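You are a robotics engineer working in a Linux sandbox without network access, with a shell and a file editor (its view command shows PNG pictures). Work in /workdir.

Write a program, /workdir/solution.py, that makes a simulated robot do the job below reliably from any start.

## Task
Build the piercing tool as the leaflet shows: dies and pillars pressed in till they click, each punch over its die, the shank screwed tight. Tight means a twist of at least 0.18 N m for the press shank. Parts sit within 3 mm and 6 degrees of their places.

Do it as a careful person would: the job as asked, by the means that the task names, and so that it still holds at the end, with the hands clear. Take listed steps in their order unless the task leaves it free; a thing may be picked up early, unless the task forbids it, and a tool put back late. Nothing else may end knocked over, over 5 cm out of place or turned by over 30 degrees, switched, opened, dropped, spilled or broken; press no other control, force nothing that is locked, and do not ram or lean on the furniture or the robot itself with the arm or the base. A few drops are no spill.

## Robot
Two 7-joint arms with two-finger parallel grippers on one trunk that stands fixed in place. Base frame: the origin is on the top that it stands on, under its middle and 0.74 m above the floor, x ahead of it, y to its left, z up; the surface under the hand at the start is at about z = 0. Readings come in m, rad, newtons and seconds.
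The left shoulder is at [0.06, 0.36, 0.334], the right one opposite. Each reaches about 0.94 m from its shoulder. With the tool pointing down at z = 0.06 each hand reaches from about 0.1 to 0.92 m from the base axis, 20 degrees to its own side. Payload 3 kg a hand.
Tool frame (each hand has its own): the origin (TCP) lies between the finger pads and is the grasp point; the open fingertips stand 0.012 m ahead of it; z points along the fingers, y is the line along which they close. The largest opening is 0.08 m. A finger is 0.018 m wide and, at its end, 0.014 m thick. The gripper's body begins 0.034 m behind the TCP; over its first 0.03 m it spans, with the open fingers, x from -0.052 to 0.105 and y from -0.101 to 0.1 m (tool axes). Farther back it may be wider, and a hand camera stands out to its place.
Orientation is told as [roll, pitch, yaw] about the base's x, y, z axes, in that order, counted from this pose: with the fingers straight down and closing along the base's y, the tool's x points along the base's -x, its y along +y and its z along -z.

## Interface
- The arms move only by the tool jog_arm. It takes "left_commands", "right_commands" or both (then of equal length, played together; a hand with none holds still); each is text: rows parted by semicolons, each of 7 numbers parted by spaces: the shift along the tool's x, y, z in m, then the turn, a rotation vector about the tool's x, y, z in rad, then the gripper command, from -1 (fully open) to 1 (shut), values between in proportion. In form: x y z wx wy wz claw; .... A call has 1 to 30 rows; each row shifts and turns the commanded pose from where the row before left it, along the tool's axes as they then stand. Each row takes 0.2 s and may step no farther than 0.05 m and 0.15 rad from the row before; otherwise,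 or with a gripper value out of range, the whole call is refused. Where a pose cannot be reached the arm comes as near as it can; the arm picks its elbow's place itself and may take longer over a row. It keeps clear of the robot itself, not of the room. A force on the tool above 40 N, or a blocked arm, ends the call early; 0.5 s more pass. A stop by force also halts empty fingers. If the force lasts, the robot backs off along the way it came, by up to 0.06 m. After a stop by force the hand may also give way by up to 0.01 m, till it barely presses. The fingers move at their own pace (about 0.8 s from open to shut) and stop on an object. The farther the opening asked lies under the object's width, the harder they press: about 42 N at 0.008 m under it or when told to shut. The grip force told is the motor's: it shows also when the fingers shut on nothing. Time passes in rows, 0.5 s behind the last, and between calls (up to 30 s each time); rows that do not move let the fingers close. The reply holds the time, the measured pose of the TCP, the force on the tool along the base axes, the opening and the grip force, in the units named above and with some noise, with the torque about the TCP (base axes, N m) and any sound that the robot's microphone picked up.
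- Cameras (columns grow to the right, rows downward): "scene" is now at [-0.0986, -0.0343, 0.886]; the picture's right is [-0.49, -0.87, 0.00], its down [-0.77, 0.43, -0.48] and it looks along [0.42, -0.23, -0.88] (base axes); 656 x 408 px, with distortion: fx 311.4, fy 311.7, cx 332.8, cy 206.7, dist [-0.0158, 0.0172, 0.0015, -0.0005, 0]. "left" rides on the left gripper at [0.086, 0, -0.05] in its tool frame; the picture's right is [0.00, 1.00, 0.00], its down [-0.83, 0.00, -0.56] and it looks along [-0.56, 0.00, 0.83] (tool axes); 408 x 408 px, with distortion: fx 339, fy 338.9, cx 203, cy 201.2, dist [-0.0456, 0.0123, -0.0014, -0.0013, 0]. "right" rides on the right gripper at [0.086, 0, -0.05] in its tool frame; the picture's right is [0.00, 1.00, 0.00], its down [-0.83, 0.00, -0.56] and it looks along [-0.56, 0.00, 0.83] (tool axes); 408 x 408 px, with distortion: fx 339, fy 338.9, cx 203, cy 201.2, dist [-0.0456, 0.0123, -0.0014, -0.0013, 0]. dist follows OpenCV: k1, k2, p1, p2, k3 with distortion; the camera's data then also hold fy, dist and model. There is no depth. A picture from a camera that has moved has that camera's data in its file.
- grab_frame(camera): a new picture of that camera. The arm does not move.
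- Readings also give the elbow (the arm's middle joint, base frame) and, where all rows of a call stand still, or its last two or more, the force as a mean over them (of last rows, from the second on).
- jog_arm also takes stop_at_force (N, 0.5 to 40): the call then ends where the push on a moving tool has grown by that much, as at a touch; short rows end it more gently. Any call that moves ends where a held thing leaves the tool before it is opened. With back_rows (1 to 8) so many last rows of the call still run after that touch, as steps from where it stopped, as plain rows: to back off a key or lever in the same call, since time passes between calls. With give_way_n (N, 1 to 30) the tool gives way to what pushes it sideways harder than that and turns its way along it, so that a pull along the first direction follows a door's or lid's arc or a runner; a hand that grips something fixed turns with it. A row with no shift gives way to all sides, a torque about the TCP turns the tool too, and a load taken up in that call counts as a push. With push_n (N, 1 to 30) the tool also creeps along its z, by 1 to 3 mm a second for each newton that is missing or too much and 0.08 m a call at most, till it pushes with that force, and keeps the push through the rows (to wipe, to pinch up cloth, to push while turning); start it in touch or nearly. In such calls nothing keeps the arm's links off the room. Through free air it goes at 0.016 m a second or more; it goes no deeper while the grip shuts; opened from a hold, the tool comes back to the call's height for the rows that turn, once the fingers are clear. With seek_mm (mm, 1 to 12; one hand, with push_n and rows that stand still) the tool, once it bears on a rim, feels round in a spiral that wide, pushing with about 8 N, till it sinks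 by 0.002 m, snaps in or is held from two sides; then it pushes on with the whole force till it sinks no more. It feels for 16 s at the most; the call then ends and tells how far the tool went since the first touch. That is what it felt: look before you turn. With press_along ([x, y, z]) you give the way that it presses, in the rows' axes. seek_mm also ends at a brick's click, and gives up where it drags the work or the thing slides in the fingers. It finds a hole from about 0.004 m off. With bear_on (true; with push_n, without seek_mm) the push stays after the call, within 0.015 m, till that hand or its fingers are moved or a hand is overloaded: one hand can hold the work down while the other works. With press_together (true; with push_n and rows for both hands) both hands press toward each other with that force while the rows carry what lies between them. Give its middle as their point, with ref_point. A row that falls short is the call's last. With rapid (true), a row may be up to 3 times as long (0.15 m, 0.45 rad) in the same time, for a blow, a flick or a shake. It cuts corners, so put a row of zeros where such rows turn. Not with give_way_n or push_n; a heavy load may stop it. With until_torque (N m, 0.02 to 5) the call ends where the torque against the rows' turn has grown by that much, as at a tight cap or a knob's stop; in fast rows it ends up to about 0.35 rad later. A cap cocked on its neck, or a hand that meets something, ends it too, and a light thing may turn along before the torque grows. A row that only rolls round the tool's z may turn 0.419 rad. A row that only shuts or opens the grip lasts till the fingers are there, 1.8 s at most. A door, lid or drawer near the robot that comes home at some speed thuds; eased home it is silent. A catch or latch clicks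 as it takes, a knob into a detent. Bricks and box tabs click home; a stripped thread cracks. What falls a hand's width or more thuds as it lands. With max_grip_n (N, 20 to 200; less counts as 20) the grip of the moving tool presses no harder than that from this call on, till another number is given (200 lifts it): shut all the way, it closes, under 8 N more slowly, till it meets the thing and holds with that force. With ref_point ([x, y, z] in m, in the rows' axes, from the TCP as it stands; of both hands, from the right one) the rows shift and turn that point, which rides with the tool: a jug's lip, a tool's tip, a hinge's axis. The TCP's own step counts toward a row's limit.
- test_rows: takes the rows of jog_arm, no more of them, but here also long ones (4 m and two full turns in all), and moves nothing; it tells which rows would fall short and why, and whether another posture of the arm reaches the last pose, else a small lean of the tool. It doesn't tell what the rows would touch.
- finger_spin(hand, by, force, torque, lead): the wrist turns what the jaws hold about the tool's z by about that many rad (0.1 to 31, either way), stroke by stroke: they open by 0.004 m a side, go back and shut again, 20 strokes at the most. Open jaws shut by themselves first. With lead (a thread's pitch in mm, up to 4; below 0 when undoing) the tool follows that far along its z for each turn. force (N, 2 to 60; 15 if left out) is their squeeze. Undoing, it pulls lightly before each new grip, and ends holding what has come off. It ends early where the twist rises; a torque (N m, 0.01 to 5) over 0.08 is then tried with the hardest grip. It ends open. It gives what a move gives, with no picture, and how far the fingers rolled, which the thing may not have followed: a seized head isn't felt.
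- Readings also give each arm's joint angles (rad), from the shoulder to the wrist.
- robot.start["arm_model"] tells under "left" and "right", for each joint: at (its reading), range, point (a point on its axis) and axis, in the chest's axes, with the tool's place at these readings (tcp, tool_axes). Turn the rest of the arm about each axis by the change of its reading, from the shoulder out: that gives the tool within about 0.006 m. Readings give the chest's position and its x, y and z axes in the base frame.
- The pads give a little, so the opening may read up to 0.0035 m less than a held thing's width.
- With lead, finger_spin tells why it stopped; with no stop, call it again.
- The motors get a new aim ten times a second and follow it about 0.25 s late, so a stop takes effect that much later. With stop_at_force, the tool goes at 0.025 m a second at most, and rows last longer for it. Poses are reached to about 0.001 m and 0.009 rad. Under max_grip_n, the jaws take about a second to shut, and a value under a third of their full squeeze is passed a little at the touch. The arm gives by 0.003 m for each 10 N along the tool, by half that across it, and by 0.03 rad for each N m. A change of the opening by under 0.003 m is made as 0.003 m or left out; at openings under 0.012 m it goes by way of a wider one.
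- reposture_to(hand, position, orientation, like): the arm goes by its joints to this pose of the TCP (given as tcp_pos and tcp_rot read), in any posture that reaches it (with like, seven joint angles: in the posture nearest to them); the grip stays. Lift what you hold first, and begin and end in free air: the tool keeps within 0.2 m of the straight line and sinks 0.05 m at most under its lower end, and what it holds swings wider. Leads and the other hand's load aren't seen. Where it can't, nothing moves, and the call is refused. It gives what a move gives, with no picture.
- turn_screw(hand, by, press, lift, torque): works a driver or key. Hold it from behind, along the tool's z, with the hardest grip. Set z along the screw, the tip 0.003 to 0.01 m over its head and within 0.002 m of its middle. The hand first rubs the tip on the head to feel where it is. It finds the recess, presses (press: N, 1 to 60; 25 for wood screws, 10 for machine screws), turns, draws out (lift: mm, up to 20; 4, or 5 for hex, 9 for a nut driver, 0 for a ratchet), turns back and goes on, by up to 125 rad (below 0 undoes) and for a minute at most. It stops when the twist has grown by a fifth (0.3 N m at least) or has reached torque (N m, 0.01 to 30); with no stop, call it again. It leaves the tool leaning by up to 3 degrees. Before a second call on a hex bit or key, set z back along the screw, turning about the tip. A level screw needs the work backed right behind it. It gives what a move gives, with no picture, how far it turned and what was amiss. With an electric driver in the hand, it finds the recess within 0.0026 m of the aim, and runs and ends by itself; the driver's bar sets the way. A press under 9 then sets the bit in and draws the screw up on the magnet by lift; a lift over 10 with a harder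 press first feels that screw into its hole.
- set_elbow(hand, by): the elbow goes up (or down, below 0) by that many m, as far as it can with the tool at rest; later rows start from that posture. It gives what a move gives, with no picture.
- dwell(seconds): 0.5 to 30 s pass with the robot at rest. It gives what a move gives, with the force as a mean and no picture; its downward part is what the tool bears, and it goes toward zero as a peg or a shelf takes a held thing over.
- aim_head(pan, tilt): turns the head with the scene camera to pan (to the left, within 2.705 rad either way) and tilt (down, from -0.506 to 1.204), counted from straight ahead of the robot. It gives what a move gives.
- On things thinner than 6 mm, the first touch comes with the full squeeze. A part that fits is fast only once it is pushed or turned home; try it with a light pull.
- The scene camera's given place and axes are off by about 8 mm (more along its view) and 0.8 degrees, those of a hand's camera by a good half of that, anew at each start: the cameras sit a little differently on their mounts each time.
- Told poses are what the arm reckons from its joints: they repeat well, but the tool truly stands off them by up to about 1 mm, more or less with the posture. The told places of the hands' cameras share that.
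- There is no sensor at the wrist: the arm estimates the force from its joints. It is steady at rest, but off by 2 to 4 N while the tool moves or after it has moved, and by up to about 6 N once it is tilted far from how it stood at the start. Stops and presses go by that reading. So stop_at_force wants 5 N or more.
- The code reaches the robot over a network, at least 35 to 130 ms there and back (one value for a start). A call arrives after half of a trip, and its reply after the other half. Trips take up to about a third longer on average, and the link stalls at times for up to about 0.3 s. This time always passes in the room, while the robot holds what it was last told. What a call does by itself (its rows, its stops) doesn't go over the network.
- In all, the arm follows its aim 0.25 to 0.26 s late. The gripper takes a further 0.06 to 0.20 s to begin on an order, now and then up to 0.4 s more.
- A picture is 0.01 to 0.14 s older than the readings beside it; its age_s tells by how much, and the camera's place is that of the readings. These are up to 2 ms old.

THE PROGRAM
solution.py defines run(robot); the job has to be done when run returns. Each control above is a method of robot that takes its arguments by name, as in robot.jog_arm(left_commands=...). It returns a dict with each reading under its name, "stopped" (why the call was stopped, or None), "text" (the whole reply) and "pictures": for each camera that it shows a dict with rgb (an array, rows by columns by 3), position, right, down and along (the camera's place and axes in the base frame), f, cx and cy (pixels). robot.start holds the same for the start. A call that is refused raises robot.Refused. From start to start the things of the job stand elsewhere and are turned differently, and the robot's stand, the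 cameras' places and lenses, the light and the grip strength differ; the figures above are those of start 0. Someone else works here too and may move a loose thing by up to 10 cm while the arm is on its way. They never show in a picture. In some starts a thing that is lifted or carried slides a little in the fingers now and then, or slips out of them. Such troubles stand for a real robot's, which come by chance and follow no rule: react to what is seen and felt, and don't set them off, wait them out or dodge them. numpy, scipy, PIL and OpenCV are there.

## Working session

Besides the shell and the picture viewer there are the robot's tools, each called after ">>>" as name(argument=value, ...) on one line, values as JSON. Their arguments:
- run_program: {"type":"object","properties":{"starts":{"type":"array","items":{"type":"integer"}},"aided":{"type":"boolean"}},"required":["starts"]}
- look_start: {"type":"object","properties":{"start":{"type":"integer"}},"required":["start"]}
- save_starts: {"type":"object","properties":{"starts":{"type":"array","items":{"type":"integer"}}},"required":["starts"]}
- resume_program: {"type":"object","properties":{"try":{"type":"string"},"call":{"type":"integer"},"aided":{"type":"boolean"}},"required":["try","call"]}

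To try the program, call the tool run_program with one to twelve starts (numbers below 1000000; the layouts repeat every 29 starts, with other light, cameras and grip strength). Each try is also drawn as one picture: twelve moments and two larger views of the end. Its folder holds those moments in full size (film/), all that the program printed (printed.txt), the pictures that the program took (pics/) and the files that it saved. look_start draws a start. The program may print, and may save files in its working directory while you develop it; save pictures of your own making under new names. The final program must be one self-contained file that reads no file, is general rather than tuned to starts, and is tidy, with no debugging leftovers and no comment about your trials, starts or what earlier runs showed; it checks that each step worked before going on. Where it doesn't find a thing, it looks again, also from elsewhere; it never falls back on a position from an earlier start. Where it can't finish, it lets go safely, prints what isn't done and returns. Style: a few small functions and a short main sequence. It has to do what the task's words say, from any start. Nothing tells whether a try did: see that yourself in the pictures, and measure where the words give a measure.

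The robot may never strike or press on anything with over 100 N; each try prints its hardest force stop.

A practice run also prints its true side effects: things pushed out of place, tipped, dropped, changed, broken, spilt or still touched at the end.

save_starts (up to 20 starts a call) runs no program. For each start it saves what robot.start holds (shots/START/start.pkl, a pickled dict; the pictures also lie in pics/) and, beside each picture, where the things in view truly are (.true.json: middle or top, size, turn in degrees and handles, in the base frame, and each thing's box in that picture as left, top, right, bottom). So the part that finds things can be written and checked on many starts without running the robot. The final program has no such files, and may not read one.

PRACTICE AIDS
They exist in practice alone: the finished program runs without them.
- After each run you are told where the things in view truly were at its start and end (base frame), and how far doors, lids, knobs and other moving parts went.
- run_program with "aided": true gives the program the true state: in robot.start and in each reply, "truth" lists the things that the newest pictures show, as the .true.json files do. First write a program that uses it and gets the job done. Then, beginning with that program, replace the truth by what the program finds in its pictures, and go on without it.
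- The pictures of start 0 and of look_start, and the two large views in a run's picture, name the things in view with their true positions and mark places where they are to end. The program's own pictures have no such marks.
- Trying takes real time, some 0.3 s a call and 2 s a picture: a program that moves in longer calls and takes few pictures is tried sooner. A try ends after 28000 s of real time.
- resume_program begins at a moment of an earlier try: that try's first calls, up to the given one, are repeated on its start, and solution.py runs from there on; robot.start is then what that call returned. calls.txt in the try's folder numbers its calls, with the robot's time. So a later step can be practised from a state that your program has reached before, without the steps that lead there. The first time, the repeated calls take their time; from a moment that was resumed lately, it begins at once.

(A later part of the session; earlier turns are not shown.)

```bash
cd /workdir && ls runs/051_start228; grep -n "#22[3-9]\|#16[5-8]" runs/051_start228/trace.txt | cut -c1-700
```

```text
calls.txt
film
film.png
log.pkl
pics
printed.txt
solution.py
states.pkl
trace.txt
159:    #165 jog l t312 [ 246.5 -382.5  134. ] F [ 0.1  0.4 -0.6] w0.0 sl0.48 
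160:!! #165 reposture_to was refused: it found no way there; nothing moved
161:    #166 jog l t313 [ 242.6 -387.6  143.5] F [-0.7 -1.2 -2.4] w0.0 sl0.47 
162:!! #166 reposture_to was refused: it found no way there; nothing moved
163:    #167 jog l t315 [ 232.9 -395.2  140.7] F [-0.1 -0.2  0.7] w0.0 sl0.35 
164:!! #167 the left arm did not get through
166:  >> press #167
167:    #168 rep l t319 [ 247.8 -387.8  145.2] F [-1.4 -0.2 -1.4] w0.0 sl0.36 
230:    #223 jog l t422 [ 289.9 -362.2  135.1] F [-1.1 -0.5 -1.5] w0.0 sl0.66 
232:    #224 jog l t448 [ 290.1 -362.4  135.3] F [-0.9 -0.3 -1.6] w30.0 sl0.66 
233:!! #224 reposture_to was refused: it found no way there; nothing moved
234:    #225 rep r t450 [-326.7 -715.8  520.7] F [-0.2 -0.3  0.1] w79.9 sl0.44 
235:    #226 rep r t452 [-201.9 -815.6  520.9] F [-0.6  0.4  0.7] w79.9 sl0.63 {'OFF': ([-2.23, -0.09, 0.13, 1.69, 0.01, 1.55, -0.01], [-2.05, -0.1, -0.04, 1.7, -0.0, 1.54, 0.0])}
236:!! #226 reposture_to was refused: it found no way there; nothing moved
237:!! #226 reposture_to was refused: it found no way there; nothing moved
238:!! #226 reposture_to was refused: it found no way there; nothing moved
239:    #227 jog r t456 [-129.6 -850.3  520.2] F [-1.5  0.1  2.4] w79.9 sl0.73 
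240:!! #227 reposture_to was refused: it found no way there; nothing moved
241:    #228 jog r t459 [ -84.  -864.   520.8] F [-0.6  0.3  1.8] w79.9 sl0.79 {'stopped': 'stopped in row 11 (left hand): the arm was blocked (arm near the other arm)'}
242:!! #228 the right arm did not get through
245:    #229 rep l t486 [ 641.  -119.4  312.8] F [-1.5 -0.6 -0.4] w30.0 sl0.71 
```

```bash
cd /workdir && cat src/70_handling.py
```

```text
# ---------------------------------------------------------------- handling parts

STIFFNESS = 3300  # the arm's, in N/m along the tool; twice that across it
TIGHT = 0.26  # N m, safely over the 0.18 asked for
SLIDES = (  # how far a held part may have gone across, down and round, and how much better it then has to show
    (0.0004, 0.0004, 0.006, 0), (0.0006, 0.008, 0.015, 0.05), (0.003, 0.003, 0.08, 0.1), (0.005, 0.008, 0.2, 0.12))


def recheck(rig, arm, thing, play=0.005):
    """Brings a loose thing's place up to date, or forgets it if it has gone."""
    view, body = rig.look(arm), Body([thing], [play, play, 0, 0, 0, 8 * play * thing.headed])
    if spot(view, body, rig.around()) < SEEN:
        body.move(np.zeros(6))
        doubt(rig, thing)
        raise Trouble(f"the {thing.kind} is not where it was")
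    if turn_about([view], thing, rig.around(), 0.06):
        raise Trouble(f"the {thing.kind} lies the other way round")


def take(rig, carry):
    """Grips a part and lifts it."""
    arm, part, width = carry.take.arm, carry.part, span(carry.part, carry.grip)
    grip, part.pose = carry.grip, carry.take.tool @ inv(carry.grip)
    rig.approach(carry.take, width + 0.014)
    hover = arm.aim[2, 3]
    recheck(rig, arm, part)
    rig.slide(arm, raised(part.pose @ grip, part.top + 0.026 - carry.take.tool[2, 3]), 0.012)
    recheck(rig, arm, part, 0.002)
    if rig.slide(arm, part.pose @ grip, 0.005, stop_at_force=10) or norm((arm.pose - part.pose @ grip)[:3, 3]) < 0.003:
        rig.grip(arm, 0)
    elif not rig.reply["stopped"]:
        rig.barred.append(carry.take)
        raise Trouble(f"the {arm.name} arm does not get down to the {part.kind}")
    if abs(arm.opening - width) > 0.004:
        rig.grip(arm, width + 0.014)
        rig.lift(arm, hover)
        doubt(rig, part)
        raise Trouble(f"the fingers missed the {part.kind}")
    rig.things.remove(part)
    arm.load = Thing(part.kind, inv(arm.pose) @ part.pose)
    arm.load.pose[1, 3] -= arm.load.middle[1]
    rig.slide(arm, raised(arm.aim, 0.024), 0.005)
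    rig.lift(arm, hover)


def see_load(arm, view):
    """The held part as the view shows it: as it was gripped, unless it has plainly slid down, or any other way."""
    fits, level = [], view.tool @ pose_of(axes=rot_y(-np.arcsin(view.tool[2, 0])))
    for across, down, turn, handicap in SLIDES[:3 + arm.load.shape.round]:
        part = Thing(arm.load.kind, view.tool @ arm.load.pose)
        seen = spot(view, Body([part], [across, 0.0003, down, 0.004, turn, 0.02 * part.headed], level))
        fits.append((seen - handicap, handicap, part))
    seen, handicap, part = max(fits, key=lambda fit: fit[0])
    swung = part.pose[:3, 2] @ view.tool[:3, :3] @ arm.load.pose[:3, 2] < np.cos(0.6 if part.shape.round else 0.15)
    if seen + handicap < SEEN or swung:
        raise Trouble(f"the {part.kind} can't be made out in the fingers")
    if handicap:
        arm.load.pose = inv(view.tool) @ part.pose
    return part


def see_host(rig, view, part):
    """The pose of the shoe or the plate that takes a part, as this view tells it if it shows enough of it."""
    things, others = rig.built if rig.host.kind == "shoe" else [rig.host], rig.around() + [part]
    body = Body(things, [0.004, 0.004, 0.0005, 0, 0, 0.024])
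    if in_view(view, things, others) and spot(view, body, others) < SEEN:
        body.move(np.zeros(6))
        rig.strayed = True
        raise Trouble(f"the {rig.host.kind} is not where it was")
    pose = rig.host.pose
    body.move(body.shift * [1, 1, 0, 0, 0, 1])
    return pose


def height_off(rig, kind, seat):
    """How far over its seat (in the host's frame) a part shows from the side; endless if it does not show there."""
    part = Thing(kind, rig.host.pose @ seat)
    across = np.arctan2(*rig.host.pose[1::-1, 0]) + TURNS[[-2, 0, 2, 10, 12, 14]]
    ways = (0.22, 0.7), (0.28, 0.7), (0.28, 0.95), (0.22, 0.7)
    for view in (view for way in ways for view in look_closely(rig, part.middle, *way, across)):
        home, fits = see_host(rig, view, part) @ seat, []
        for height in (0, 0.016, 0.032, 0.048):
            body = Body([Thing(kind, raised(home, height))], [0.0005, 0.0005, 0.005, 0, 0, 0])
            fits.append((spot(view, body, rig.around()) - 2 * height, height + body.shift[2]))
        if fits := [(seen, off) for seen, off in fits if seen > SEEN and off > -0.003]:
            return max(fits)[1]
    return np.inf


def line_up(rig, arm, goal, height):
    """Brings the held part by eye to a height over a goal (in the host's frame); gives the tool's pose for it."""
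    for _ in range(4):
        view = rig.look(arm)
        part = see_load(arm, view)
        if part.kind == "shank" and norm(arm.load.middle[:2]) > 0.003:
            raise Trouble("the shank has slid off the axis that the hand spins about")
        tool = see_host(rig, view, part) @ goal @ inv(part.pose) @ view.tool
        if abs(raised(tool, height) - view.tool).max() < 0.01 and norm((tool - view.tool)[:2, 3]) < 0.002:
            break
        rig.slide(arm, raised(tool, height), 0.005, stop_at_force=10)
    return tool


def lower(rig, arm, tool):
    """Lowers the tool to a pose; tells how far over it the tool stays.

    A part that catches is twisted to and fro under a light push, which lets it slip down a chamfer.
    """
    last, tare = np.inf, arm.force
    while (left := arm.pose[2, 3] - tool[2, 3]) < last - 0.0003 and left > 0.0015:
        last = left
        if norm((arm.pose - tool)[:2, 3]) > 0.005:
            raise Trouble(f"the {arm.name} arm can't keep the {arm.load.kind} in line")
        if not rig.slide(arm, tool, 0.001, stop_at_force=8):
            place, axes = arm.aim[:3, 3] - UP * 0.002, arm.aim[:3, :3]
            for twist in np.array([1, -1, 0]) * (0.1 if arm.load.shape.round else 0.01):
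                rig.slide(arm, pose_of(place, rot_z(twist) @ axes), stop_at_force=20)
            led = pose_of((arm.force - tare) * [1, 1, 0] / STIFFNESS / 2)
            rig.slide(arm, led @ arm.aim, stop_at_force=20)
            tool = led @ tool
    return left


def insert(rig, arm, goal, depth):
    """Lowers the held part to a goal (in the host's frame), the last depth of the way in its guide."""
    for aside in np.array([(0, 0), (0, 0), (1, 0), (-1, 0), (2, 0), (-2, 0), (0, 1.2), (0, -1.2)]) * MM:
        tool = line_up(rig, arm, goal, depth + 0.018)
        tool = pose_of(tool[:3, :2] @ aside) @ tool
        rig.slide(arm, raised(tool, depth + 0.003), 0.004, stop_at_force=10)
        if lower(rig, arm, tool) < max(depth - 0.006, 0.002) or rig.fast:
            return
        rig.slide(arm, raised(arm.aim, tool[2, 3] + depth + 0.018 - arm.aim[2, 3]), 0.003)
    raise Trouble(f"the {arm.load.kind} won't go in")


def let_go(rig, arm):
    """Opens the fingers a little and raises the hand."""
    width, arm.load, rig.lost = span(arm.load, inv(arm.load.pose)), None, arm.pose[:3, 3]
    rig.grip(arm, width + 0.008)
    rig.slide(arm, raised(arm.aim, 0.02), 0.005)
    rig.lift(arm, max(0.145, arm.aim[2, 3] + 0.02))


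def set_down(rig, reach):
    """Puts the held part on the top, by touch. If it can't rest as it is held, it will have to be sought."""
    arm, part = reach.arm, Thing(reach.arm.load.kind, reach.tool @ reach.arm.load.pose)
    part.pose = raised(part.pose, -part.bottom)
    rig.approach(reach, 0)
    view = rig.look(arm)
    with suppress(Trouble):
        see_load(arm, view)
    tool = part.pose @ inv(arm.load.pose)
    if crowding(arm, tool[None], rig.around(), arm.opening, 0)[0] == np.inf:
        tool = reach.tool
    if rig.slide(arm, raised(tool, 0.016), 0.012, stop_at_force=8):
        rig.slide(arm, raised(tool, -0.003), 0.001, stop_at_force=6)
    let_go(rig, arm)
    if abs(abs(np.cos([0, *TOPPLED.get(part.kind, ())[1:]])) - abs(part.pose[2, 2])).min() < 0.1:
        rig.things.append(part)


def clear_up(rig):
    """Raises the hands, and puts aside what they still hold."""
    for arm in rig.arms:
        rig.lift(arm, TRAVEL_FLOOR + 0.025 + (hang_of(arm.load.kind) if arm.load else 0.01))
        if arm.load:
            set_down(rig, plan_riddance(rig, arm))


def touch(rig, arm, tool):
    """Sets the fingertips on what lies at a tool pose; tells whether something does."""
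    return not rig.slide(arm, raised(tool, -0.004), 0.001, stop_at_force=6) and arm.pose[2, 3] < tool[2, 3] + 0.012


def drag(rig, part):
    """Draws a part that no hand can grip into the open, under the fingertips."""
    half = max(part.shape.height / 2 * part.lying, part.shape.solids[0][1])
    reach = plan_touch(rig, part, 0, np.linspace(-1, 1, 5) * max(half - 0.012, 0))
    arm, shift, tip = reach.arm, pose_of(plan_drag(rig, part, reach)), inv(part.pose) @ reach.tool
    rig.approach(reach, 0)
    recheck(rig, arm, part)
    rig.slide(arm, raised(part.pose @ tip, 0.01), 0.012)
    if touch(rig, arm, part.pose @ tip):
        start = raised(arm.aim, -0.002)
        rig.slide(arm, start, stop_at_force=20)
        rig.slide(arm, shift @ start, 0.004, stop_at_force=20)
    rig.things.remove(part)
    rig.lost = (part.place + arm.pose[:3, 3]) / 2
    rig.lift(arm, 0.14)
    search(rig, part.kind)


def press(rig, part, most):
    """Presses down on a part with the fingertips, step by step harder, till it clicks; tells whether it was there."""
    opening = 0.019 if part.kind in ("collar", "spring") else 0
    reach = plan_touch(rig, part, opening)
    rig.approach(reach, opening)
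    arm, hover = reach.arm, reach.arm.aim[2, 3]
    rig.slide(arm, raised(reach.tool, 0.016), 0.012, stop_at_force=10)
    tare, there = arm.force, touch(rig, arm, reach.tool)
    for force in np.unique(np.minimum([10, 18, 26, 33, 36, np.inf], most)) if there else []:
        shift = (arm.force - tare - UP * force) / STIFFNESS * [0.8, 0.8, 1]
        if rig.fast or rig.jog(arm, [np.r_[shift @ arm.aim[:3, :3], 0, 0, 0]]):
            break
    arm.aim = arm.pose
    rig.lift(arm, hover)
    return there


def screw_tight(rig, arm):
    """Spins the shank down in short strokes, which hardly swing the arm, till the twist has twice shown it tight."""
    start, risen = arm.aim, 0
    for _ in range(40):
        why = rig.call("finger_spin", hand=arm.name, by=1.2, force=30, torque=TIGHT, lead=1.25)
        arm.aim, arm.claw = arm.pose, 0
        risen = risen + 1 if "rose to the torque" in str(why) else 0
        if risen == 2 or (why and not risen):
            break
        rig.slide(arm, start)
    rig.fast = risen == 2


def screw_again(rig, shank):
    """Takes hold of the shank where it stands on its stud, and screws it on."""
    reach = min(plan_take(rig, arm, shank, grips(shank, [0])[0], rig.around()) for arm in rig.arms)
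    if reach.arm is None:
        raise Trouble("no hand reaches the shank")
    rig.approach(reach, 0.039)
    if rig.slide(reach.arm, reach.tool, 0.005, stop_at_force=10):
        screw_tight(rig, reach.arm)
    rig.grip(reach.arm, 0.039)
    rig.lift(reach.arm, 0.17)


def withdraw(rig):
    """Puts down what is still held, at worst by touch just where the hand is, and raises both hands."""
    with suppress(*MISHAPS):
        clear_up(rig)
    for arm in rig.arms:
        with suppress(Trouble):
            if arm.load:
                rig.slide(arm, raised(arm.aim, 0.012 - arm.aim[2, 3]), 0.003, stop_at_force=6)
                let_go(rig, arm)
            rig.park(arm, FRONT)
```

```bash
cd /workdir && cat src/80_job.py
```

```text
# ---------------------------------------------------------------- the job

@dataclass
class Step:
    """A part, its place along the shoe, and its foot's height as it meets its guide, is let go, and is home (mm)."""
    kind: str
    x: float
    mouth: float
    release: float
    seat: float
    fixing: str = ""


STEPS = [Step("large die", -16, 20, 14, 9, "press"), Step("small die", 16, 20, 14, 9, "press"),
         Step("pillar", -52, 20, 7, 4, "press"), Step("pillar", 52, 20, 7, 4, "press"),
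         Step("collar", -52, 98, 53, 20), Step("collar", 52, 98, 53, 20),
         Step("stripper", 0, 98, 40, 32),
         Step("spring", -52, 98, 44, 42), Step("spring", 52, 98, 44, 42),
         Step("punch plate", 0, 98, 71, 70),
         Step("large punch", -16, 86, 37, 34), Step("small punch", 16, 86, 37, 34),
         Step("shank", 0, 106, 100.5, 96, "screw")]


def place_for(rig, step, height):
    """The pose of the step's part with its foot at a height (mm)."""
    host = rig.host.pose
    return host @ pose_of((step.x * MM, 0, height * MM - host[2, 3]))


def plan_step(rig, step, parts, early=False):
    """The next carry for one of these parts, and whether it ends in the step's place or only at a better spot."""
    drops = [0] if step.fixing else range(0, 21, 5)
    goals = [(0.04 * drop, place_for(rig, step, step.release + drop)) for drop in drops]
    slants = [0] if step.fixing == "screw" else SLANTS
    best = direct = min(Carry() if early or part.lying else plan_carry(rig, part, goals, grips(part, slants))
                        for part in parts)
    for part in parts if direct.cost > 8 else []:
        best = min(best, plan_relay(rig, part, goals, slants, best.cost - 1))
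    return best, best is direct


def plan_clearing(rig, step, part):
    """The carry that takes away the nearest of the loose parts that keep the hands from a part."""
    near = [each for each in rig.loose(*GRIPS) if each is not part and each.distance(part.middle) < each.top + 0.04]
    if near and plan_step(rig.without(*near), step, [part], early=True)[0].part:
        for each in sorted(near, key=lambda each: each.distance(part.middle)):
            own = next(own for own in STEPS if own.kind == each.kind)
            if (carry := plan_step(rig, own, [each], early=True)[0]).part:
                return carry
    return Carry()


def bring(rig, step, parts, early=False):
    """Lowers one of the parts into the step's place or, if it is early or no hand can, makes a move towards that."""
    carry, final = plan_step(rig, step, parts, early)
    if carry.part is None:
        carry, final = plan_clearing(rig, step, parts[0]), False
    if carry.part is None:
        return drag(rig, parts[0])
    arm, within = carry.take.arm, inv(rig.host.pose) @ carry.goal
    if not arm.tuned:
        tune_camera(rig, arm)
    take(rig, carry)
    if not final:
        return set_down(rig, carry.put)
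    rig.approach(carry.put, 0)
    insert(rig, arm, within, step.mouth * MM - carry.goal[2, 3])
    if step.fixing == "screw":
        screw_tight(rig, arm)
    let_go(rig, arm)


def make_room(rig):
    """Moves into the open, while the shoe is still bare, what no hand could grip beside the growing tool."""
    stack = list(rig.built)
    for step in STEPS:
        for _ in range(4):
            with suppress(*MISHAPS):
                clear_up(rig)
                if step.kind in missing(rig):
                    search(rig, step.kind)
                parts = [part for part in rig.loose(step.kind) if awkwardness(rig, part, rig.frame + stack) == np.inf]
                if not parts:
                    break
                bring(rig, step, parts, early=True)
        stack.append(Thing(step.kind, place_for(rig, step, step.seat)))


def secure(rig, step, attempt):
    """Seeks a part that has left the fingers, in its place or else all round, and tells whether it is home."""
    seat = place_for(rig, step, step.seat)
    if norm((rig.lost - seat[:3, 3])[:2]) < 0.04:
        if step.fixing == "press":
            if rig.fast or press(rig, Thing(step.kind, seat), min(45 + 10 * attempt, 85)):
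                return rig.fast
        elif (off := height_off(rig, step.kind, inv(rig.host.pose) @ seat)) < np.inf:
            if off < 0.0025 and (rig.fast or not step.fixing):
                return True
            part = Thing(step.kind, raised(seat, off))
            screw_again(rig, part) if step.fixing else press(rig, part, 15)
            return False
    search(rig, step.kind)
    return False


def fit(rig, step):
    """Builds in the step's part, taking up the work wherever a mishap has left it."""
    rig.tried, rig.fast, losses = [], False, 0
    for attempt in range(20):
        try:
            clear_up(rig)
            if rig.strayed:
                follow_tool(rig)
            if step.kind not in missing(rig):
                bring(rig, step, rig.loose(step.kind))
            elif secure(rig, step, attempt):
                rig.built.append(Thing(step.kind, place_for(rig, step, step.seat)))
                return rig.things.append(rig.built[-1])
        except MISHAPS as trouble:
            print(f"{step.kind}: {trouble}")
            if (losses := losses + isinstance(trouble, Loss)) > 3:
                break
    raise Trouble(f"the {step.kind} could not be built in")


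def run(robot):
    rig, left = Rig(robot), list(STEPS)
    try:
        survey(rig)
        make_room(rig)
        while left:
            fit(rig, left[0])
            left.pop(0)
        print("The tool is built: the dies and pillars have clicked, the rest is seated, and the shank is tight.")
    except MISHAPS as trouble:
        print(f"Stopped, since {trouble}. Not done: {', '.join(step.kind for step in left)}")
    withdraw(rig)
```

>>> run_program(starts=[2000,2001,2002,2003,2004])

```text
start 2000: the program ran to its end; ended at 1401 s after 645 calls; force stops 0; side effects: none; picture: runs/052_start2000/film.png
truly, at the start (base frame, m): die shoe middle [0.261, 0.446, 0.01], turned 164.0 degrees; stripper collar middle [0.385, 0.181, 0.006], turned -13.0 degrees; blue die spring middle [0.351, 0.098, 0.014], turned 47.0 degrees; stripper collar middle [0.431, 0.124, 0.006], turned 16.0 degrees; blue die spring middle [0.355, 0.255, 0.014], turned 15.0 degrees; large piercing punch middle [0.369, 0.318, 0.031], turned 38.0 degrees; small piercing punch middle [0.333, 0.016, 0.031], turned -62.0 degrees; black stripper plate middle [0.145, 0.024, 0.005], turned -145.0 degrees; orange punch plate middle [0.538, 0.268, 0.018], turned 58.0 degrees; guide pillar middle [0.56, 0.43, 0.052], turned -137.0 degrees; guide pillar middle [0.522, 0.395, 0.052], turned -137.0 degrees; large die button middle [0.234, 0.188, 0.01], turned 21.0 degrees; small die button middle [0.401, 0.401, 0.01], turned -158.0 degrees; press shank middle [0.395, 0.528, 0.018], turned 24.0 degrees; piercing tool leaflet middle [0.522, -0.047, 0.133], turned -136.0 degrees; pillar and punch holder middle [0.503, 0.377, 0.012], turned -137.0 degrees
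truly, at the end (base frame, m): die shoe middle [0.261, 0.446, 0.01], turned 164.0 degrees; large piercing punch middle [0.276, 0.442, 0.065], turned 102.0 degrees; black stripper plate middle [0.261, 0.446, 0.037], turned 164.0 degrees; orange punch plate middle [0.261, 0.446, 0.088], turned 165.0 degrees; guide pillar middle [0.211, 0.461, 0.051], turned -151.0 degrees; guide pillar middle [0.311, 0.432, 0.051], turned -136.0 degrees; press shank middle [0.261, 0.446, 0.114], turned -33.0 degrees
The tool is built: the dies and pillars have clicked, the rest is seated, and the shank is tight.

start 2001: the program ran to its end; ended at 1272 s after 567 calls; force stops 0; side effects: none; picture: runs/052_start2001/film.png
truly, at the start (base frame, m): die shoe middle [0.388, -0.192, 0.01], turned -143.0 degrees; stripper collar middle [0.573, -0.311, 0.006], turned -120.0 degrees; blue die spring middle [0.363, -0.403, 0.014], turned 98.0 degrees; stripper collar middle [0.685, -0.381, 0.006], turned -113.0 degrees; blue die spring middle [0.386, -0.501, 0.014], turned 30.0 degrees; large piercing punch middle [0.308, -0.027, 0.031], turned 152.0 degrees; small piercing punch middle [0.256, -0.02, 0.031], turned 131.0 degrees; black stripper plate middle [0.442, -0.338, 0.005], turned -55.0 degrees; orange punch plate middle [0.245, -0.343, 0.018], turned -73.0 degrees; guide pillar middle [0.157, -0.001, 0.052], turned -45.0 degrees; guide pillar middle [0.194, -0.038, 0.052], turned -45.0 degrees; large die button middle [0.275, -0.246, 0.01], turned -110.0 degrees; small die button middle [0.513, -0.248, 0.01], turned 162.0 degrees; press shank middle [0.092, -0.179, 0.018], turned -130.0 degrees; piercing tool leaflet middle [0.612, -0.075,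 0.133], turned -40.0 degrees
truly, at the end (base frame, m): die shoe middle [0.388, -0.193, 0.01], turned -143.0 degrees; large piercing punch middle [0.4, -0.184, 0.065], turned -153.0 degrees; black stripper plate middle [0.388, -0.193, 0.037], turned -143.0 degrees; orange punch plate middle [0.388, -0.194, 0.088], turned -142.0 degrees; guide pillar middle [0.346, -0.225, 0.051], turned 38.0 degrees; guide pillar middle [0.429, -0.162, 0.051], turned 128.0 degrees; press shank middle [0.388, -0.194, 0.114], turned -162.0 degrees
The tool is built: the dies and pillars have clicked, the rest is seated, and the shank is tight.

start 2002: the program ran to its end; ended at 1214 s after 541 calls; force stops 1, the hardest at 42 N; side effects: none; picture: runs/052_start2002/film.png
truly, at the start (base frame, m): die shoe middle [0.425, 0.178, 0.01], turned -51.0 degrees; stripper collar middle [0.341, 0.291, 0.006], turned -21.0 degrees; blue die spring middle [0.394, 0.462, 0.014], turned 97.0 degrees; stripper collar middle [0.325, 0.08, 0.006], turned 162.0 degrees; blue die spring middle [0.323, 0.341, 0.014], turned 40.0 degrees; large piercing punch middle [0.292, 0.387, 0.031], turned 126.0 degrees; small piercing punch middle [0.536, 0.237, 0.031], turned 177.0 degrees; black stripper plate middle [0.103, 0.159, 0.005], turned 38.0 degrees; orange punch plate middle [0.232, 0.038, 0.018], turned -6.0 degrees; guide pillar middle [0.558, 0.401, 0.052], turned -128.0 degrees; guide pillar middle [0.526, 0.36, 0.052], turned -128.0 degrees; large die button middle [0.359, 0.374, 0.01], turned -101.0 degrees; small die button middle [0.411, 0.357, 0.01], turned 166.0 degrees; press shank middle [0.576, 0.564, 0.018], turned 161.0 degrees; piercing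 tool leaflet middle [0.538, -0.045, 0.133], turned -133.0 degrees; reducer leaflet middle [0.888, -0.04, 0.133], turned 45.0 degrees
truly, at the end (base frame, m): die shoe middle [0.426, 0.178, 0.01], turned -51.0 degrees; blue die spring middle [0.458, 0.138, 0.056], turned 44.0 degrees; blue die spring middle [0.393, 0.219, 0.056], turned 91.0 degrees; large piercing punch middle [0.415, 0.191, 0.065], turned -32.0 degrees; black stripper plate middle [0.425, 0.178, 0.037], turned -51.0 degrees; orange punch plate middle [0.426, 0.178, 0.088], turned -51.0 degrees; guide pillar middle [0.393, 0.219, 0.051], turned -126.0 degrees; guide pillar middle [0.458, 0.138, 0.051], turned -141.0 degrees; press shank middle [0.426, 0.178, 0.114], turned 121.0 degrees
The tool is built: the dies and pillars have clicked, the rest is seated, and the shank is tight.

start 2003: the program ran to its end; ended at 2059 s after 1050 calls; force stops 0; side effects: none; picture: runs/052_start2003/film.png
truly, at the start (base frame, m): die shoe middle [0.268, 0.281, 0.01], turned 56.0 degrees; stripper collar middle [0.205, 0.355, 0.006], turned -57.0 degrees; blue die spring middle [0.167, 0.309, 0.014], turned -59.0 degrees; stripper collar middle [0.233, 0.096, 0.006], turned -103.0 degrees; blue die spring middle [0.438, 0.138, 0.014], turned -137.0 degrees; large piercing punch middle [0.394, 0.168, 0.031], turned -139.0 degrees; black stripper plate middle [0.111, 0.165, 0.005], turned -40.0 degrees; orange punch plate middle [0.312, 0.006, 0.018], turned 56.0 degrees; guide pillar middle [0.583, 0.389, 0.052], turned -130.0 degrees; guide pillar middle [0.549, 0.349, 0.052], turned -130.0 degrees; large die button middle [0.292, 0.133, 0.01], turned 59.0 degrees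; small die button middle [0.518, 0.176, 0.01], turned -38.0 degrees; press shank middle [0.328, 0.464, 0.018], turned -156.0 degrees; piercing tool leaflet middle [0.521, -0.027, 0.133], turned -130.0 degrees; pillar and punch holder middle [0.532, 0.329, 0.012], turned -130.0 degrees; reducer leaflet middle [0.888, -0.04, 0.133], turned 45.0 degrees
truly, at the end (base frame, m): die shoe middle [0.269, 0.281, 0.01], turned 56.0 degrees; blue die spring middle [0.144, 0.392, 0.013], turned -40.0 degrees; stripper collar middle [0.24, 0.238, 0.026], turned -45.0 degrees; blue die spring middle [0.438, 0.138, 0.014], turned -137.0 degrees; large piercing punch middle [0.394, 0.168, 0.031], turned -139.0 degrees; small piercing punch middle [0.257, 0.426, 0.031], turned -135.0 degrees; black stripper plate middle [0.268, 0.282, 0.037], turned 56.0 degrees; orange punch plate middle [0.312, 0.006, 0.018], turned 56.0 degrees; guide pillar middle [0.298, 0.324, 0.051], turned -153.0 degrees; guide pillar middle [0.239, 0.238, 0.051], turned -20.0 degrees; large die button middle [0.26, 0.268, 0.019], turned 143.0 degrees; press shank middle [0.328, 0.464, 0.018], turned -156.0 degrees
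spring: the spring is nowhere to be seen
spring: the spring is nowhere to be seen
spring: the spring is nowhere to be seen
spring: the spring is nowhere to be seen
Stopped, since the spring could not be built in. Not done: spring, spring, punch plate, large punch, small punch, shank

start 2004: the program ran to its end; ended at 1600 s after 679 calls; force stops 0; side effects: none; picture: runs/052_start2004/film.png
truly, at the start (base frame, m): die shoe middle [0.262, 0.314, 0.01], turned -52.0 degrees; stripper collar middle [0.381, 0.117, 0.006], turned 120.0 degrees; blue die spring middle [0.117, 0.007, 0.014], turned -66.0 degrees; stripper collar middle [0.171, -0.046, 0.006], turned -26.0 degrees; blue die spring middle [0.376, 0.182, 0.014], turned -127.0 degrees; large piercing punch middle [0.468, 0.212, 0.031], turned 31.0 degrees; small piercing punch middle [0.224, 0.101, 0.031], turned 180.0 degrees; black stripper plate middle [0.221, 0.197, 0.005], turned -33.0 degrees; orange punch plate middle [0.271, 0.022, 0.018], turned 43.0 degrees; guide pillar middle [0.572, 0.418, 0.052], turned -136.0 degrees; guide pillar middle [0.535, 0.382, 0.052], turned -136.0 degrees; large die button middle [0.41, 0.263, 0.01], turned 53.0 degrees; small die button middle [0.384, 0.453, 0.01], turned -167.0 degrees; press shank middle [0.696, 0.344, 0.018], turned 62.0 degrees; piercing tool leaflet middle [0.485, -0.009, 0.133], turned -126.0 degrees; pillar and punch holder middle [0.516, 0.364, 0.012], turned -136.0 degrees
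truly, at the end (base frame, m): die shoe middle [0.261, 0.314, 0.01], turned -52.0 degrees; black stripper plate middle [0.262, 0.313, 0.037], turned -52.0 degrees; orange punch plate middle [0.261, 0.314, 0.088], turned -51.0 degrees; guide pillar middle [0.293, 0.273, 0.051], turned 171.0 degrees; guide pillar middle [0.229, 0.355, 0.051], turned -22.0 degrees; press shank middle [0.261, 0.314, 0.114], turned -116.0 degrees
collar: the collar is not where it was
spring: the spring slipped out
The tool is built: the dies and pillars have clicked, the rest is seated, and the shank is tight.
```

View /workdir/runs/052_start2003/film.png

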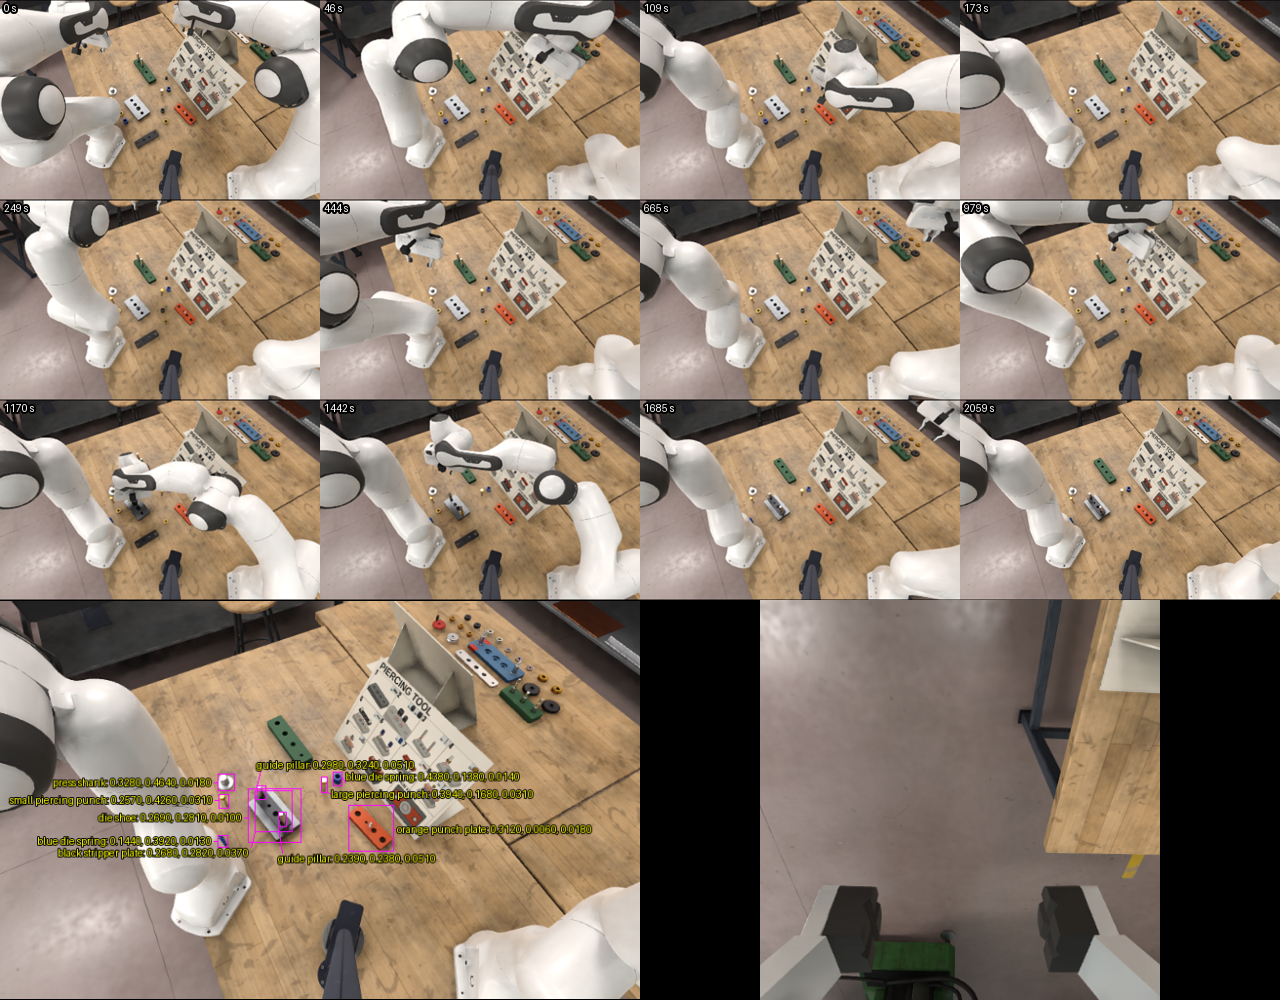

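```bash
cd /workdir; cp solution.py tmp/solution_v052.py; cat src/60_looking.py
```

```text
# ---------------------------------------------------------------- looking about

KIT = {"shoe": 1, "holder": 1, "large die": 1, "small die": 1, "pillar": 2, "collar": 2, "stripper": 1, "spring": 2,
       "punch plate": 1, "large punch": 1, "small punch": 1, "shank": 1}
LOOKOUTS = [(0.33, 0.5), (0.62, 0.45), (0.55, 0.15), (0.33, 0.22), (0.12, 0.14), (0.3, -0.05)]  # the left arm's


def look_at(rig, arm, place, distance, tilt=0, turns=TURNS[::2]):
    """A list with one view of a place, at a tilt from straight down; empty if the arm can't get there."""
    back = nudge([0, 0, 0, -tilt, 0, 0]) @ pose_of(-UP * distance) @ inv(arm.camera)
    tools, best = np.array([pose_of(place, rot_z(turn) @ DOWN) @ back for turn in turns]), Reach()
    for tool, extra in zip(tools, repeats(rig, arm, tools)):
        cost, posture = rig.stance(arm, [tool])
        best = min(best, Reach(cost + extra, arm, tool, posture))
    with suppress(Trouble):
        if best.arm:
            rig.tried.append(best)
            rig.go(arm, best.posture)
            return [rig.look(arm)]
    return []


def look_closely(rig, place, *how):
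    """The same with the nearer arm, or else with the other."""
    arm = rig.nearest(place)
    return look_at(rig, arm, place, *how) or look_at(rig, rig.other(arm), place, *how)


def look_everywhere(rig, offset=(0, 0)):
    return [view for arm in rig.arms for x, y in LOOKOUTS + np.array(offset)
            for view in look_at(rig, arm, (x, y * np.sign(arm.shoulder[1]), 0), 0.48)]


def missing(rig):
    known = [thing.kind for thing in rig.things] + [arm.load.kind for arm in rig.arms if arm.load]
    return [kind for kind, count in KIT.items() if known.count(kind) < count]


def take_stock(rig, views, fallen=False):
    """Adds those of the missing things that the views show, but for what has twice proved wrong."""
    def add(thing):
        if thing.kind in missing(rig) and sum(alike(thing, each) for each in rig.doubted) < 2:
            rig.things.append(thing)

    for thing in find(views, {"holder"} & set(missing(rig)), rig.around()):
        add(thing)
    for holder, (x, _) in product([thing for thing in rig.things if thing.kind == "holder"], SHAPES["holder"].holes):
        pillar = Thing("pillar", holder.pose @ pose_of((x * MM, 0, 0.005)))
        aside = [view for view in views if norm((view.eye - pillar.place)[:2]) > 0.08]
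        if not any(alike(pillar, thing) for thing in rig.things) and support(aside, [pillar], rig.around()) > SEEN:
            add(pillar)
    for thing in find(views, missing(rig), rig.around(), fallen):
        add(thing)


def doubt(rig, thing):
    """Forgets a thing that is not as thought; if it stands in the holder, that and the other pillar too."""
    base = next((each for each in rig.things if each.kind == "holder" and each.distance(thing.place) < 0), thing)
    rig.things = [each for each in rig.things if each is not base and base.distance(each.place) >= 0]
    rig.doubted.append(thing)
    rig.lost = thing.place


def survey(rig):
    """Raises both hands, then finds the leaflet, the cameras' errors and the kit."""
    for arm in rig.arms:
        rig.lift(arm, 0.4)
    for arm in sorted(rig.arms, key=lambda arm: -abs(arm.pose[1, 3])):
        rig.park(arm, FRONT)
    views = look_everywhere(rig)
    leaflet, far_side = find_leaflet(views)
    rig.frame += [leaflet, far_side]
    calibrate(views, find(views, ["shoe", "punch plate", "holder"], rig.frame), rig.frame)
    align(views, [Body([leaflet], [0.015, 0.015, 0, 0, 0, 0.04])], reaches=(16, 10, 6, 3))
    take_stock(rig, views)
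    if missing(rig):
        take_stock(rig, views + look_everywhere(rig, (0.06, 0.07)))
    rig.floor = TRAVEL_FLOOR
    if "shoe" in missing(rig):
        search(rig, "shoe")
    rig.built = rig.loose("shoe")


def look_round(rig, near):
    """Ever more views, never twice from the same side: first over a place, then round it, then everywhere."""
    turn = rig.dice.uniform(0, 2 * np.pi)
    for offset in [0.02 * rot_z(turn)[:, 0], *0.12 * rot_z(turn + TURNS[::8])[..., 0]]:
        yield look_closely(rig, near * [1, 1, 0] + offset, 0.42)
    yield look_everywhere(rig, 0.04 * rot_z(turn)[:2, 0])


def search(rig, kind):
    """Looks till a lost part, and what it has upset, is found. At last all is told anew, in case of a mix-up."""
    def add_finds():
        known = list(rig.things)
        take_stock(rig, views, fallen=True)
        for part in [thing for thing in rig.things if thing.lying and thing not in known]:
            inspect(rig, part)

    views = []
    for more in look_round(rig, rig.lost):
        if not views:
            review(rig, more)
        views += more
        add_finds()
        if not missing(rig):
            return
    if kind in missing(rig):
        rig.things, rig.doubted = list(rig.built), []
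        add_finds()
    if kind in missing(rig):
        raise Loss(f"the {kind} is nowhere to be seen")


def inspect(rig, part):
    """Makes sure, from close by, that a fallen part is there, and how it lies."""
    views, others = look_closely(rig, part.middle, 0.24), rig.around(part)
    for sides in TURNS[[3, 4, 15, 16]], TURNS[[8, 9, 20, 21]]:
        views += look_closely(rig, part.middle, 0.26, 0.6, np.arctan2(*part.pose[1::-1, 2]) + sides)
    near = [each for each in find(views, [part.kind], others, fallen=True) if norm(each.middle - part.middle) < 0.06]
    twins = [twin for each in near[:1] + [part] for twin in tumbled(each)]
    for twin in twins if views else []:
        seek(views[0], Body([twin], [0.005, 0.005, 0, 0, 0, 0.2]), others)
        align(views, [Body([twin])], others, (5, 3))
    best = max(twins, key=lambda twin: likeness(views, twin, others))
    if likeness(views, best, others) < SEEN + 0.07:
        return doubt(rig, part)
    part.pose = best.pose
    if clearance(rig, part, part.pose) < 0.002:
        align(views, [Body([best], [0.003, 0.003, 0.008, 0.2, 0.2, 0.05])], others, (12, 8, 4, 2))
        if likeness(views, best, others) > likeness(views, part, others) + 0.08:
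            part.pose = best.pose
    if part.kind == "pillar" and part.lying:
        part.pose = min(part.pose, part.reversed, key=lambda pose: sum(unrest(view, pose) for view in views))


def review(rig, views):
    """Forgets the parts round the place of a mishap that the views no longer show where they stood."""
    for part in rig.loose(*set(GRIPS) - {"pillar"}):
        if norm((part.place - rig.lost)[:2]) < 0.15:
            seen = [spot(view, Body([copy(part)], [0.003, 0.003, 0, 0, 0, 0.03]), rig.around(part))
                    for view in views if in_view(view, [part], rig.around())]
            if max(seen, default=1) < SEEN:
                rig.things.remove(part)


def follow_tool(rig):
    """Finds the growing tool again after it has been moved."""
    host, others = rig.host, rig.around(*rig.built)
    for view in (view for views in look_round(rig, host.place) for view in views):
        fits = []
        for guess, turn in product([host, *guesses(view, host.kind, pose_of(UP * host.place[2]))], TURNS[::12]):
            change = guess.pose @ pose_of(axes=rot_z(turn)) @ inv(host.pose)
            if norm(guess.place - host.place) < 0.15 and change[0, 0] > 0:
                twins = [Thing(each.kind, change @ each.pose) for each in rig.built]
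                fits.append((spot(view, Body(twins), others + twins), twins))
        seen, twins = max(fits, key=lambda fit: fit[0])
        if seen > 0.45:
            for each, twin in zip(rig.built, twins):
                each.pose = twin.pose
            rig.strayed = False
            return
    raise Loss(f"the {host.kind} is nowhere to be seen")


def tune_camera(rig, arm):
    """Finds a camera's place on its hand closely, by turning the hand over a plate."""
    def spin(plate):
        cost, postures, other = -0.3 * (plate.kind == "shoe"), [], rig.other(arm)
        for height, rolls in ((0.24, (1.3, -0.8, -2.9)), (0.15, (-2.9, -0.8, 1.3))):
            stances = [rig.stance(arm, [pose_of(plate.place * [1, 1, 0] + UP * height, rot_z(turn) @ DOWN)])
                       for turn in TURNS[::6]]
            extra, posture = min(stances, key=lambda stance: stance[0])
            if extra == np.inf:
                return np.inf, plate, []
            cost, postures = cost + extra, postures + [np.r_[posture[:6], roll] for roll in rolls]
        room = arm.room(np.array(postures), rig.frame, np.vstack(other.balls(other.parked(plate.place))))
        return cost + lack(room.min(), 0.02, 0.06), plate, postures

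    cost, plate, postures = min((spin(thing) for thing in rig.things if thing not in rig.built[1:]
                                 and not thing.shape.round), key=lambda choice: choice[0])
    views = []
    for posture in postures if cost < np.inf else []:
        with suppress(Trouble):
            rig.go(arm, posture)
            views.append(rig.look(arm))
    if len(views) > 2:
        calibrate(views, [plate], rig.around())
        arm.tuned = True
```

```bash
cd /workdir && ls runs/052_start2003 runs/052_start2003/pics | head -30; ls runs/052_start2003/pics | wc -l; head -150 runs/052_start2003/calls.txt | awk '{printf "%s:%s:%s ", $1,$2,$4}'; echo; cat dev/tools.py
```

```text
runs/052_start2003:
calls.txt
film
film.png
pics
printed.txt
solution.py

runs/052_start2003/pics:
000_left.json
000_left.png
000_right.json
000_right.png
000_scene.json
000_scene.png
016_left.json
016_left.png
019_left.json
019_left.png
023_left.json
023_left.png
027_left.json
027_left.png
030_left.json
030_left.png
034_left.json
034_left.png
039_right.json
039_right.png
048_right.json
466
1:2.0:jog_arm 2:4.0:jog_arm 3:6.0:reposture_to 4:7.8:reposture_to 5:9.9:reposture_to 6:12.4:reposture_to 7:15.6:reposture_to 8:18.0:reposture_to 9:20.3:reposture_to 10:22.4:reposture_to 11:23.6:dwell 12:23.7:grab_frame 13:26.3:reposture_to 14:27.4:dwell 15:27.5:grab_frame 16:29.9:reposture_to 17:31.1:dwell 18:31.2:grab_frame 19:34.0:reposture_to 20:35.1:dwell 21:35.2:grab_frame 22:36.8:reposture_to 23:38.0:dwell 24:38.0:grab_frame 25:40.4:reposture_to 26:41.5:dwell 27:41.6:grab_frame 28:43.6:reposture_to 29:46.0:reposture_to 30:47.1:dwell 31:47.2:grab_frame 32:49.4:reposture_to 33:52.2:reposture_to 34:54.2:reposture_to 35:57.8:reposture_to 36:60.8:reposture_to 37:61.9:dwell 38:62.0:grab_frame 39:64.5:reposture_to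 40:65.6:dwell 41:65.7:grab_frame 42:68.5:reposture_to 43:69.6:dwell 44:69.7:grab_frame 45:71.5:reposture_to 46:72.6:dwell 47:72.8:grab_frame 48:75.1:reposture_to 49:76.2:dwell 50:76.3:grab_frame 51:108.6:reposture_to 52:109.8:dwell 53:109.9:grab_frame 54:113.6:reposture_to 55:114.7:dwell 56:114.8:grab_frame 57:118.5:reposture_to 58:119.6:dwell 59:119.7:grab_frame 60:120.9:reposture_to 61:122.0:dwell 62:122.1:grab_frame 63:125.8:reposture_to 64:126.9:dwell 65:127.0:grab_frame 66:130.7:reposture_to 67:131.8:dwell 68:131.9:grab_frame 69:139.6:jog_arm 70:141.9:reposture_to 71:144.0:reposture_to 72:145.9:reposture_to 73:147.0:reposture_to 74:148.1:dwell 75:148.3:grab_frame 76:150.7:jog_arm 77:151.8:dwell 78:151.9:grab_frame 79:153.8:jog_arm 80:155.0:jog_arm 81:156.6:jog_arm 82:159.1:jog_arm 83:161.5:reposture_to 84:163.9:reposture_to 85:165.9:reposture_to 86:168.2:reposture_to 87:170.0:reposture_to 88:173.0:reposture_to 89:176.0:reposture_to 90:178.2:reposture_to 91:179.4:dwell 92:179.5:grab_frame 93:182.9:reposture_to 94:184.1:dwell 95:184.2:grab_frame 96:188.8:reposture_to 97:191.1:reposture_to 98:194.0:reposture_to 99:196.6:reposture_to 100:198.1:reposture_to 101:199.5:reposture_to 102:202.8:jog_arm 103:203.9:dwell 104:204.0:grab_frame 105:208.6:reposture_to 106:210.3:reposture_to 107:211.4:dwell 108:211.6:grab_frame 109:217.6:reposture_to 110:218.7:dwell 111:218.8:grab_frame 112:221.2:reposture_to 113:222.9:reposture_to 114:224.0:dwell 115:224.1:grab_frame 116:225.8:reposture_to 117:226.9:dwell 118:227.1:grab_frame 119:230.0:reposture_to 120:231.1:dwell 121:231.2:grab_frame 122:232.8:reposture_to 123:233.9:dwell 124:234.0:grab_frame 125:236.4:reposture_to 126:237.5:dwell 127:237.6:grab_frame 128:239.9:reposture_to 129:241.0:dwell 130:241.2:grab_frame 131:244.5:reposture_to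 132:245.6:dwell 133:245.7:grab_frame 134:248.6:reposture_to 135:251.3:reposture_to 136:253.5:reposture_to 137:256.3:reposture_to 138:257.8:reposture_to 139:259.0:dwell 140:259.1:grab_frame 141:261.2:reposture_to 142:262.4:dwell 143:262.5:grab_frame 144:264.2:reposture_to 145:265.3:dwell 146:265.4:grab_frame 147:267.8:reposture_to 148:268.9:dwell 149:269.0:grab_frame 150:301.8:reposture_to 
import sys,pickle,json,glob,time; sys.path[:0]=['/workdir/dev','/workdir/tmp']
from lib import *
import lib
N={'die shoe':'shoe','black stripper plate':'stripper','blue die spring':'spring','orange punch plate':'punch plate','stripper collar':'collar','pillar and punch holder':'holder','guide pillar':'pillar','large die button':'large die','small die button':'small die','large piercing punch':'large punch','small piercing punch':'small punch','press shank':'shank'}
def overlay(v,things,scale=3,others=None):
    im=cv2.resize(v.rgb if hasattr(v,'rgb') else v.image.astype(np.uint8),None,fx=scale,fy=scale,interpolation=cv2.INTER_CUBIC)
    for t in things:
        p,_=edges(t,v.eye,things if others is None else others)
        if len(p):
            for u in v.project(apply(t.pose,p)):
                if np.abs(u).max()<2000: cv2.circle(im,tuple(np.round(((u+.5)*scale-.5)*4).astype(int)),4,(255,0,255),-1,cv2.LINE_AA,2)
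    return im
def crop(v,im,c,w,scale=3):
    u=((v.project(np.array(c))+.5)*scale).astype(int);im=cv2.copyMakeBorder(im,w,w,w,w,0);u=np.clip(u,0,int(408*scale))
    return im[u[1]:u[1]+2*w,u[0]:u[0]+2*w]
def save(name,ims,cols):
    ims=list(ims)
    while len(ims)%cols: ims.append(ims[0]*0)
    cv2.imwrite(name,np.vstack([np.hstack(ims[i:i+cols]) for i in range(0,len(ims),cols)])[...,::-1])
def true_things(truth):
    out=[]
    for t in truth:
        P=pose_of(t['centre'][:2]+[t['foot_top_z'][0]],rot_z(np.radians(t['yaw'])))
        if t['name'] in N and t['tilt']<5: out.append(Thing(N[t['name']],P))
    return out

class Stub:
    def __init__(s,**k): s.__dict__.update(k)
OFFSET=np.array([0,-.0423,-.0908])
def mkview(pic,tool,opening,mount):
    v=View(pic,Stub(mount=mount,pose=tool,opening=opening,camera=inv(pose_of(-OFFSET))));v.rgb=pic['rgb'];return v
def survey(s):
    d=pickle.load(open(f'/workdir/runs/007_start{s}/survey.pkl','rb'));M={'left':np.zeros(6),'right':np.zeros(6)};V=[]
    for w in d['views']:
        h,r=w['h'],w['read']
        V.append(mkview(w['pic'],pose_of(r[h+'_tcp_pos'],Rotation.from_euler('xyz',r[h+'_tcp_rot']).as_matrix()@DOWN),r[h+'_gripper_width'],M[h]))
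    return V,M,d['truth']
FRAME=[Thing("mast foot", np.eye(4)), Thing("mast", pose_of((-0.007, 0, 0.11), rot_y(-0.2)))]+[Thing(k,pose_of((.06,y,0))) for y in(.36,-.36) for k in('arm base','flange')]
KINDS=[k for k in list(SHAPES)[:12] if k!='pillar']
def loadlog(d):
    L=pickle.load(open(f'/workdir/runs/{d}/log.pkl','rb'))
    for e in L:
        p=dict(e['pic']);p['rgb']=cv2.imdecode(p['rgb'],1)
        v=View(p,Stub(mount=e['mount'].copy(),pose=e['tool'],opening=e['opening'],camera=e['camera']));v.rgb=p['rgb'];e['v']=v
        e['T']=[Thing(*t) for t in e['things']];e['S']=[Thing(*t) for t in e['spots']];e['F']=[Thing(*t) for t in e['frame']]
    return L
def show(d,ids,out,cols=3,w=200,scale=3,centre=None):
    L=loadlog(d);ims=[]
    for i in ids:
        e=L[i];v=e['v'];im=overlay(v,e['S'] or e['T'],scale)
        im=crop(v,im,apply(e['tool'],[0,0,.015]) if centre is None else centre,w,scale) if w else im
        ims.append(cv2.putText(np.ascontiguousarray(im),str(i),(3,16),0,.6,(255,255,0),2))
    save(out,ims,cols)
np.set_printoptions(suppress=True,linewidth=200,precision=4)
def loadstate(folder,key):
    st=pickle.loads(pickle.load(open(f'/workdir/runs/{folder}/states.pkl','rb'))[key]);rig=Rig.__new__(Rig)
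    rig.things=[Thing(*t) for t in st['things']];rig.frame=[Thing(*t) for t in st['frame']];rig.built=[rig.things[i] for i in st['built']];vars(rig).update(st['rest']);rig.arms=[];rig.tried=[];rig.barred=[];rig.doubted=[];rig.dice=np.random.default_rng(0);rig.last=st['last']
    for d in st['arms']:
        a=Arm.__new__(Arm);vars(a).update(d);a.load=a.load and Thing(*a.load);rig.arms.append(a)
    return rig
def loadpics(d):
    "views of a plain run, from its pics folder"
    out=[]
    for f in sorted(glob.glob(f'/workdir/runs/{d}/pics/*_[lr]*.json')):
        if 'true' in f: continue
        p=json.load(open(f));p['rgb']=cv2.imread(f[:-4]+'png')[...,::-1].copy()
        cam=pose_of(p['position'],camera_axes(p));rel=pose_of((.086,0,-.05),Rotation.from_matrix(np.c_[[0,1,0],[-.83,0,-.56],[-.56,0,.83]]).as_matrix())
        v=View(p,Stub(mount=np.zeros(6),pose=cam@inv(rel),opening=.03,camera=rel));v.rgb=p['rgb'];v.name=f.split('/')[-1][:-5];out.append(v)
    return out
```

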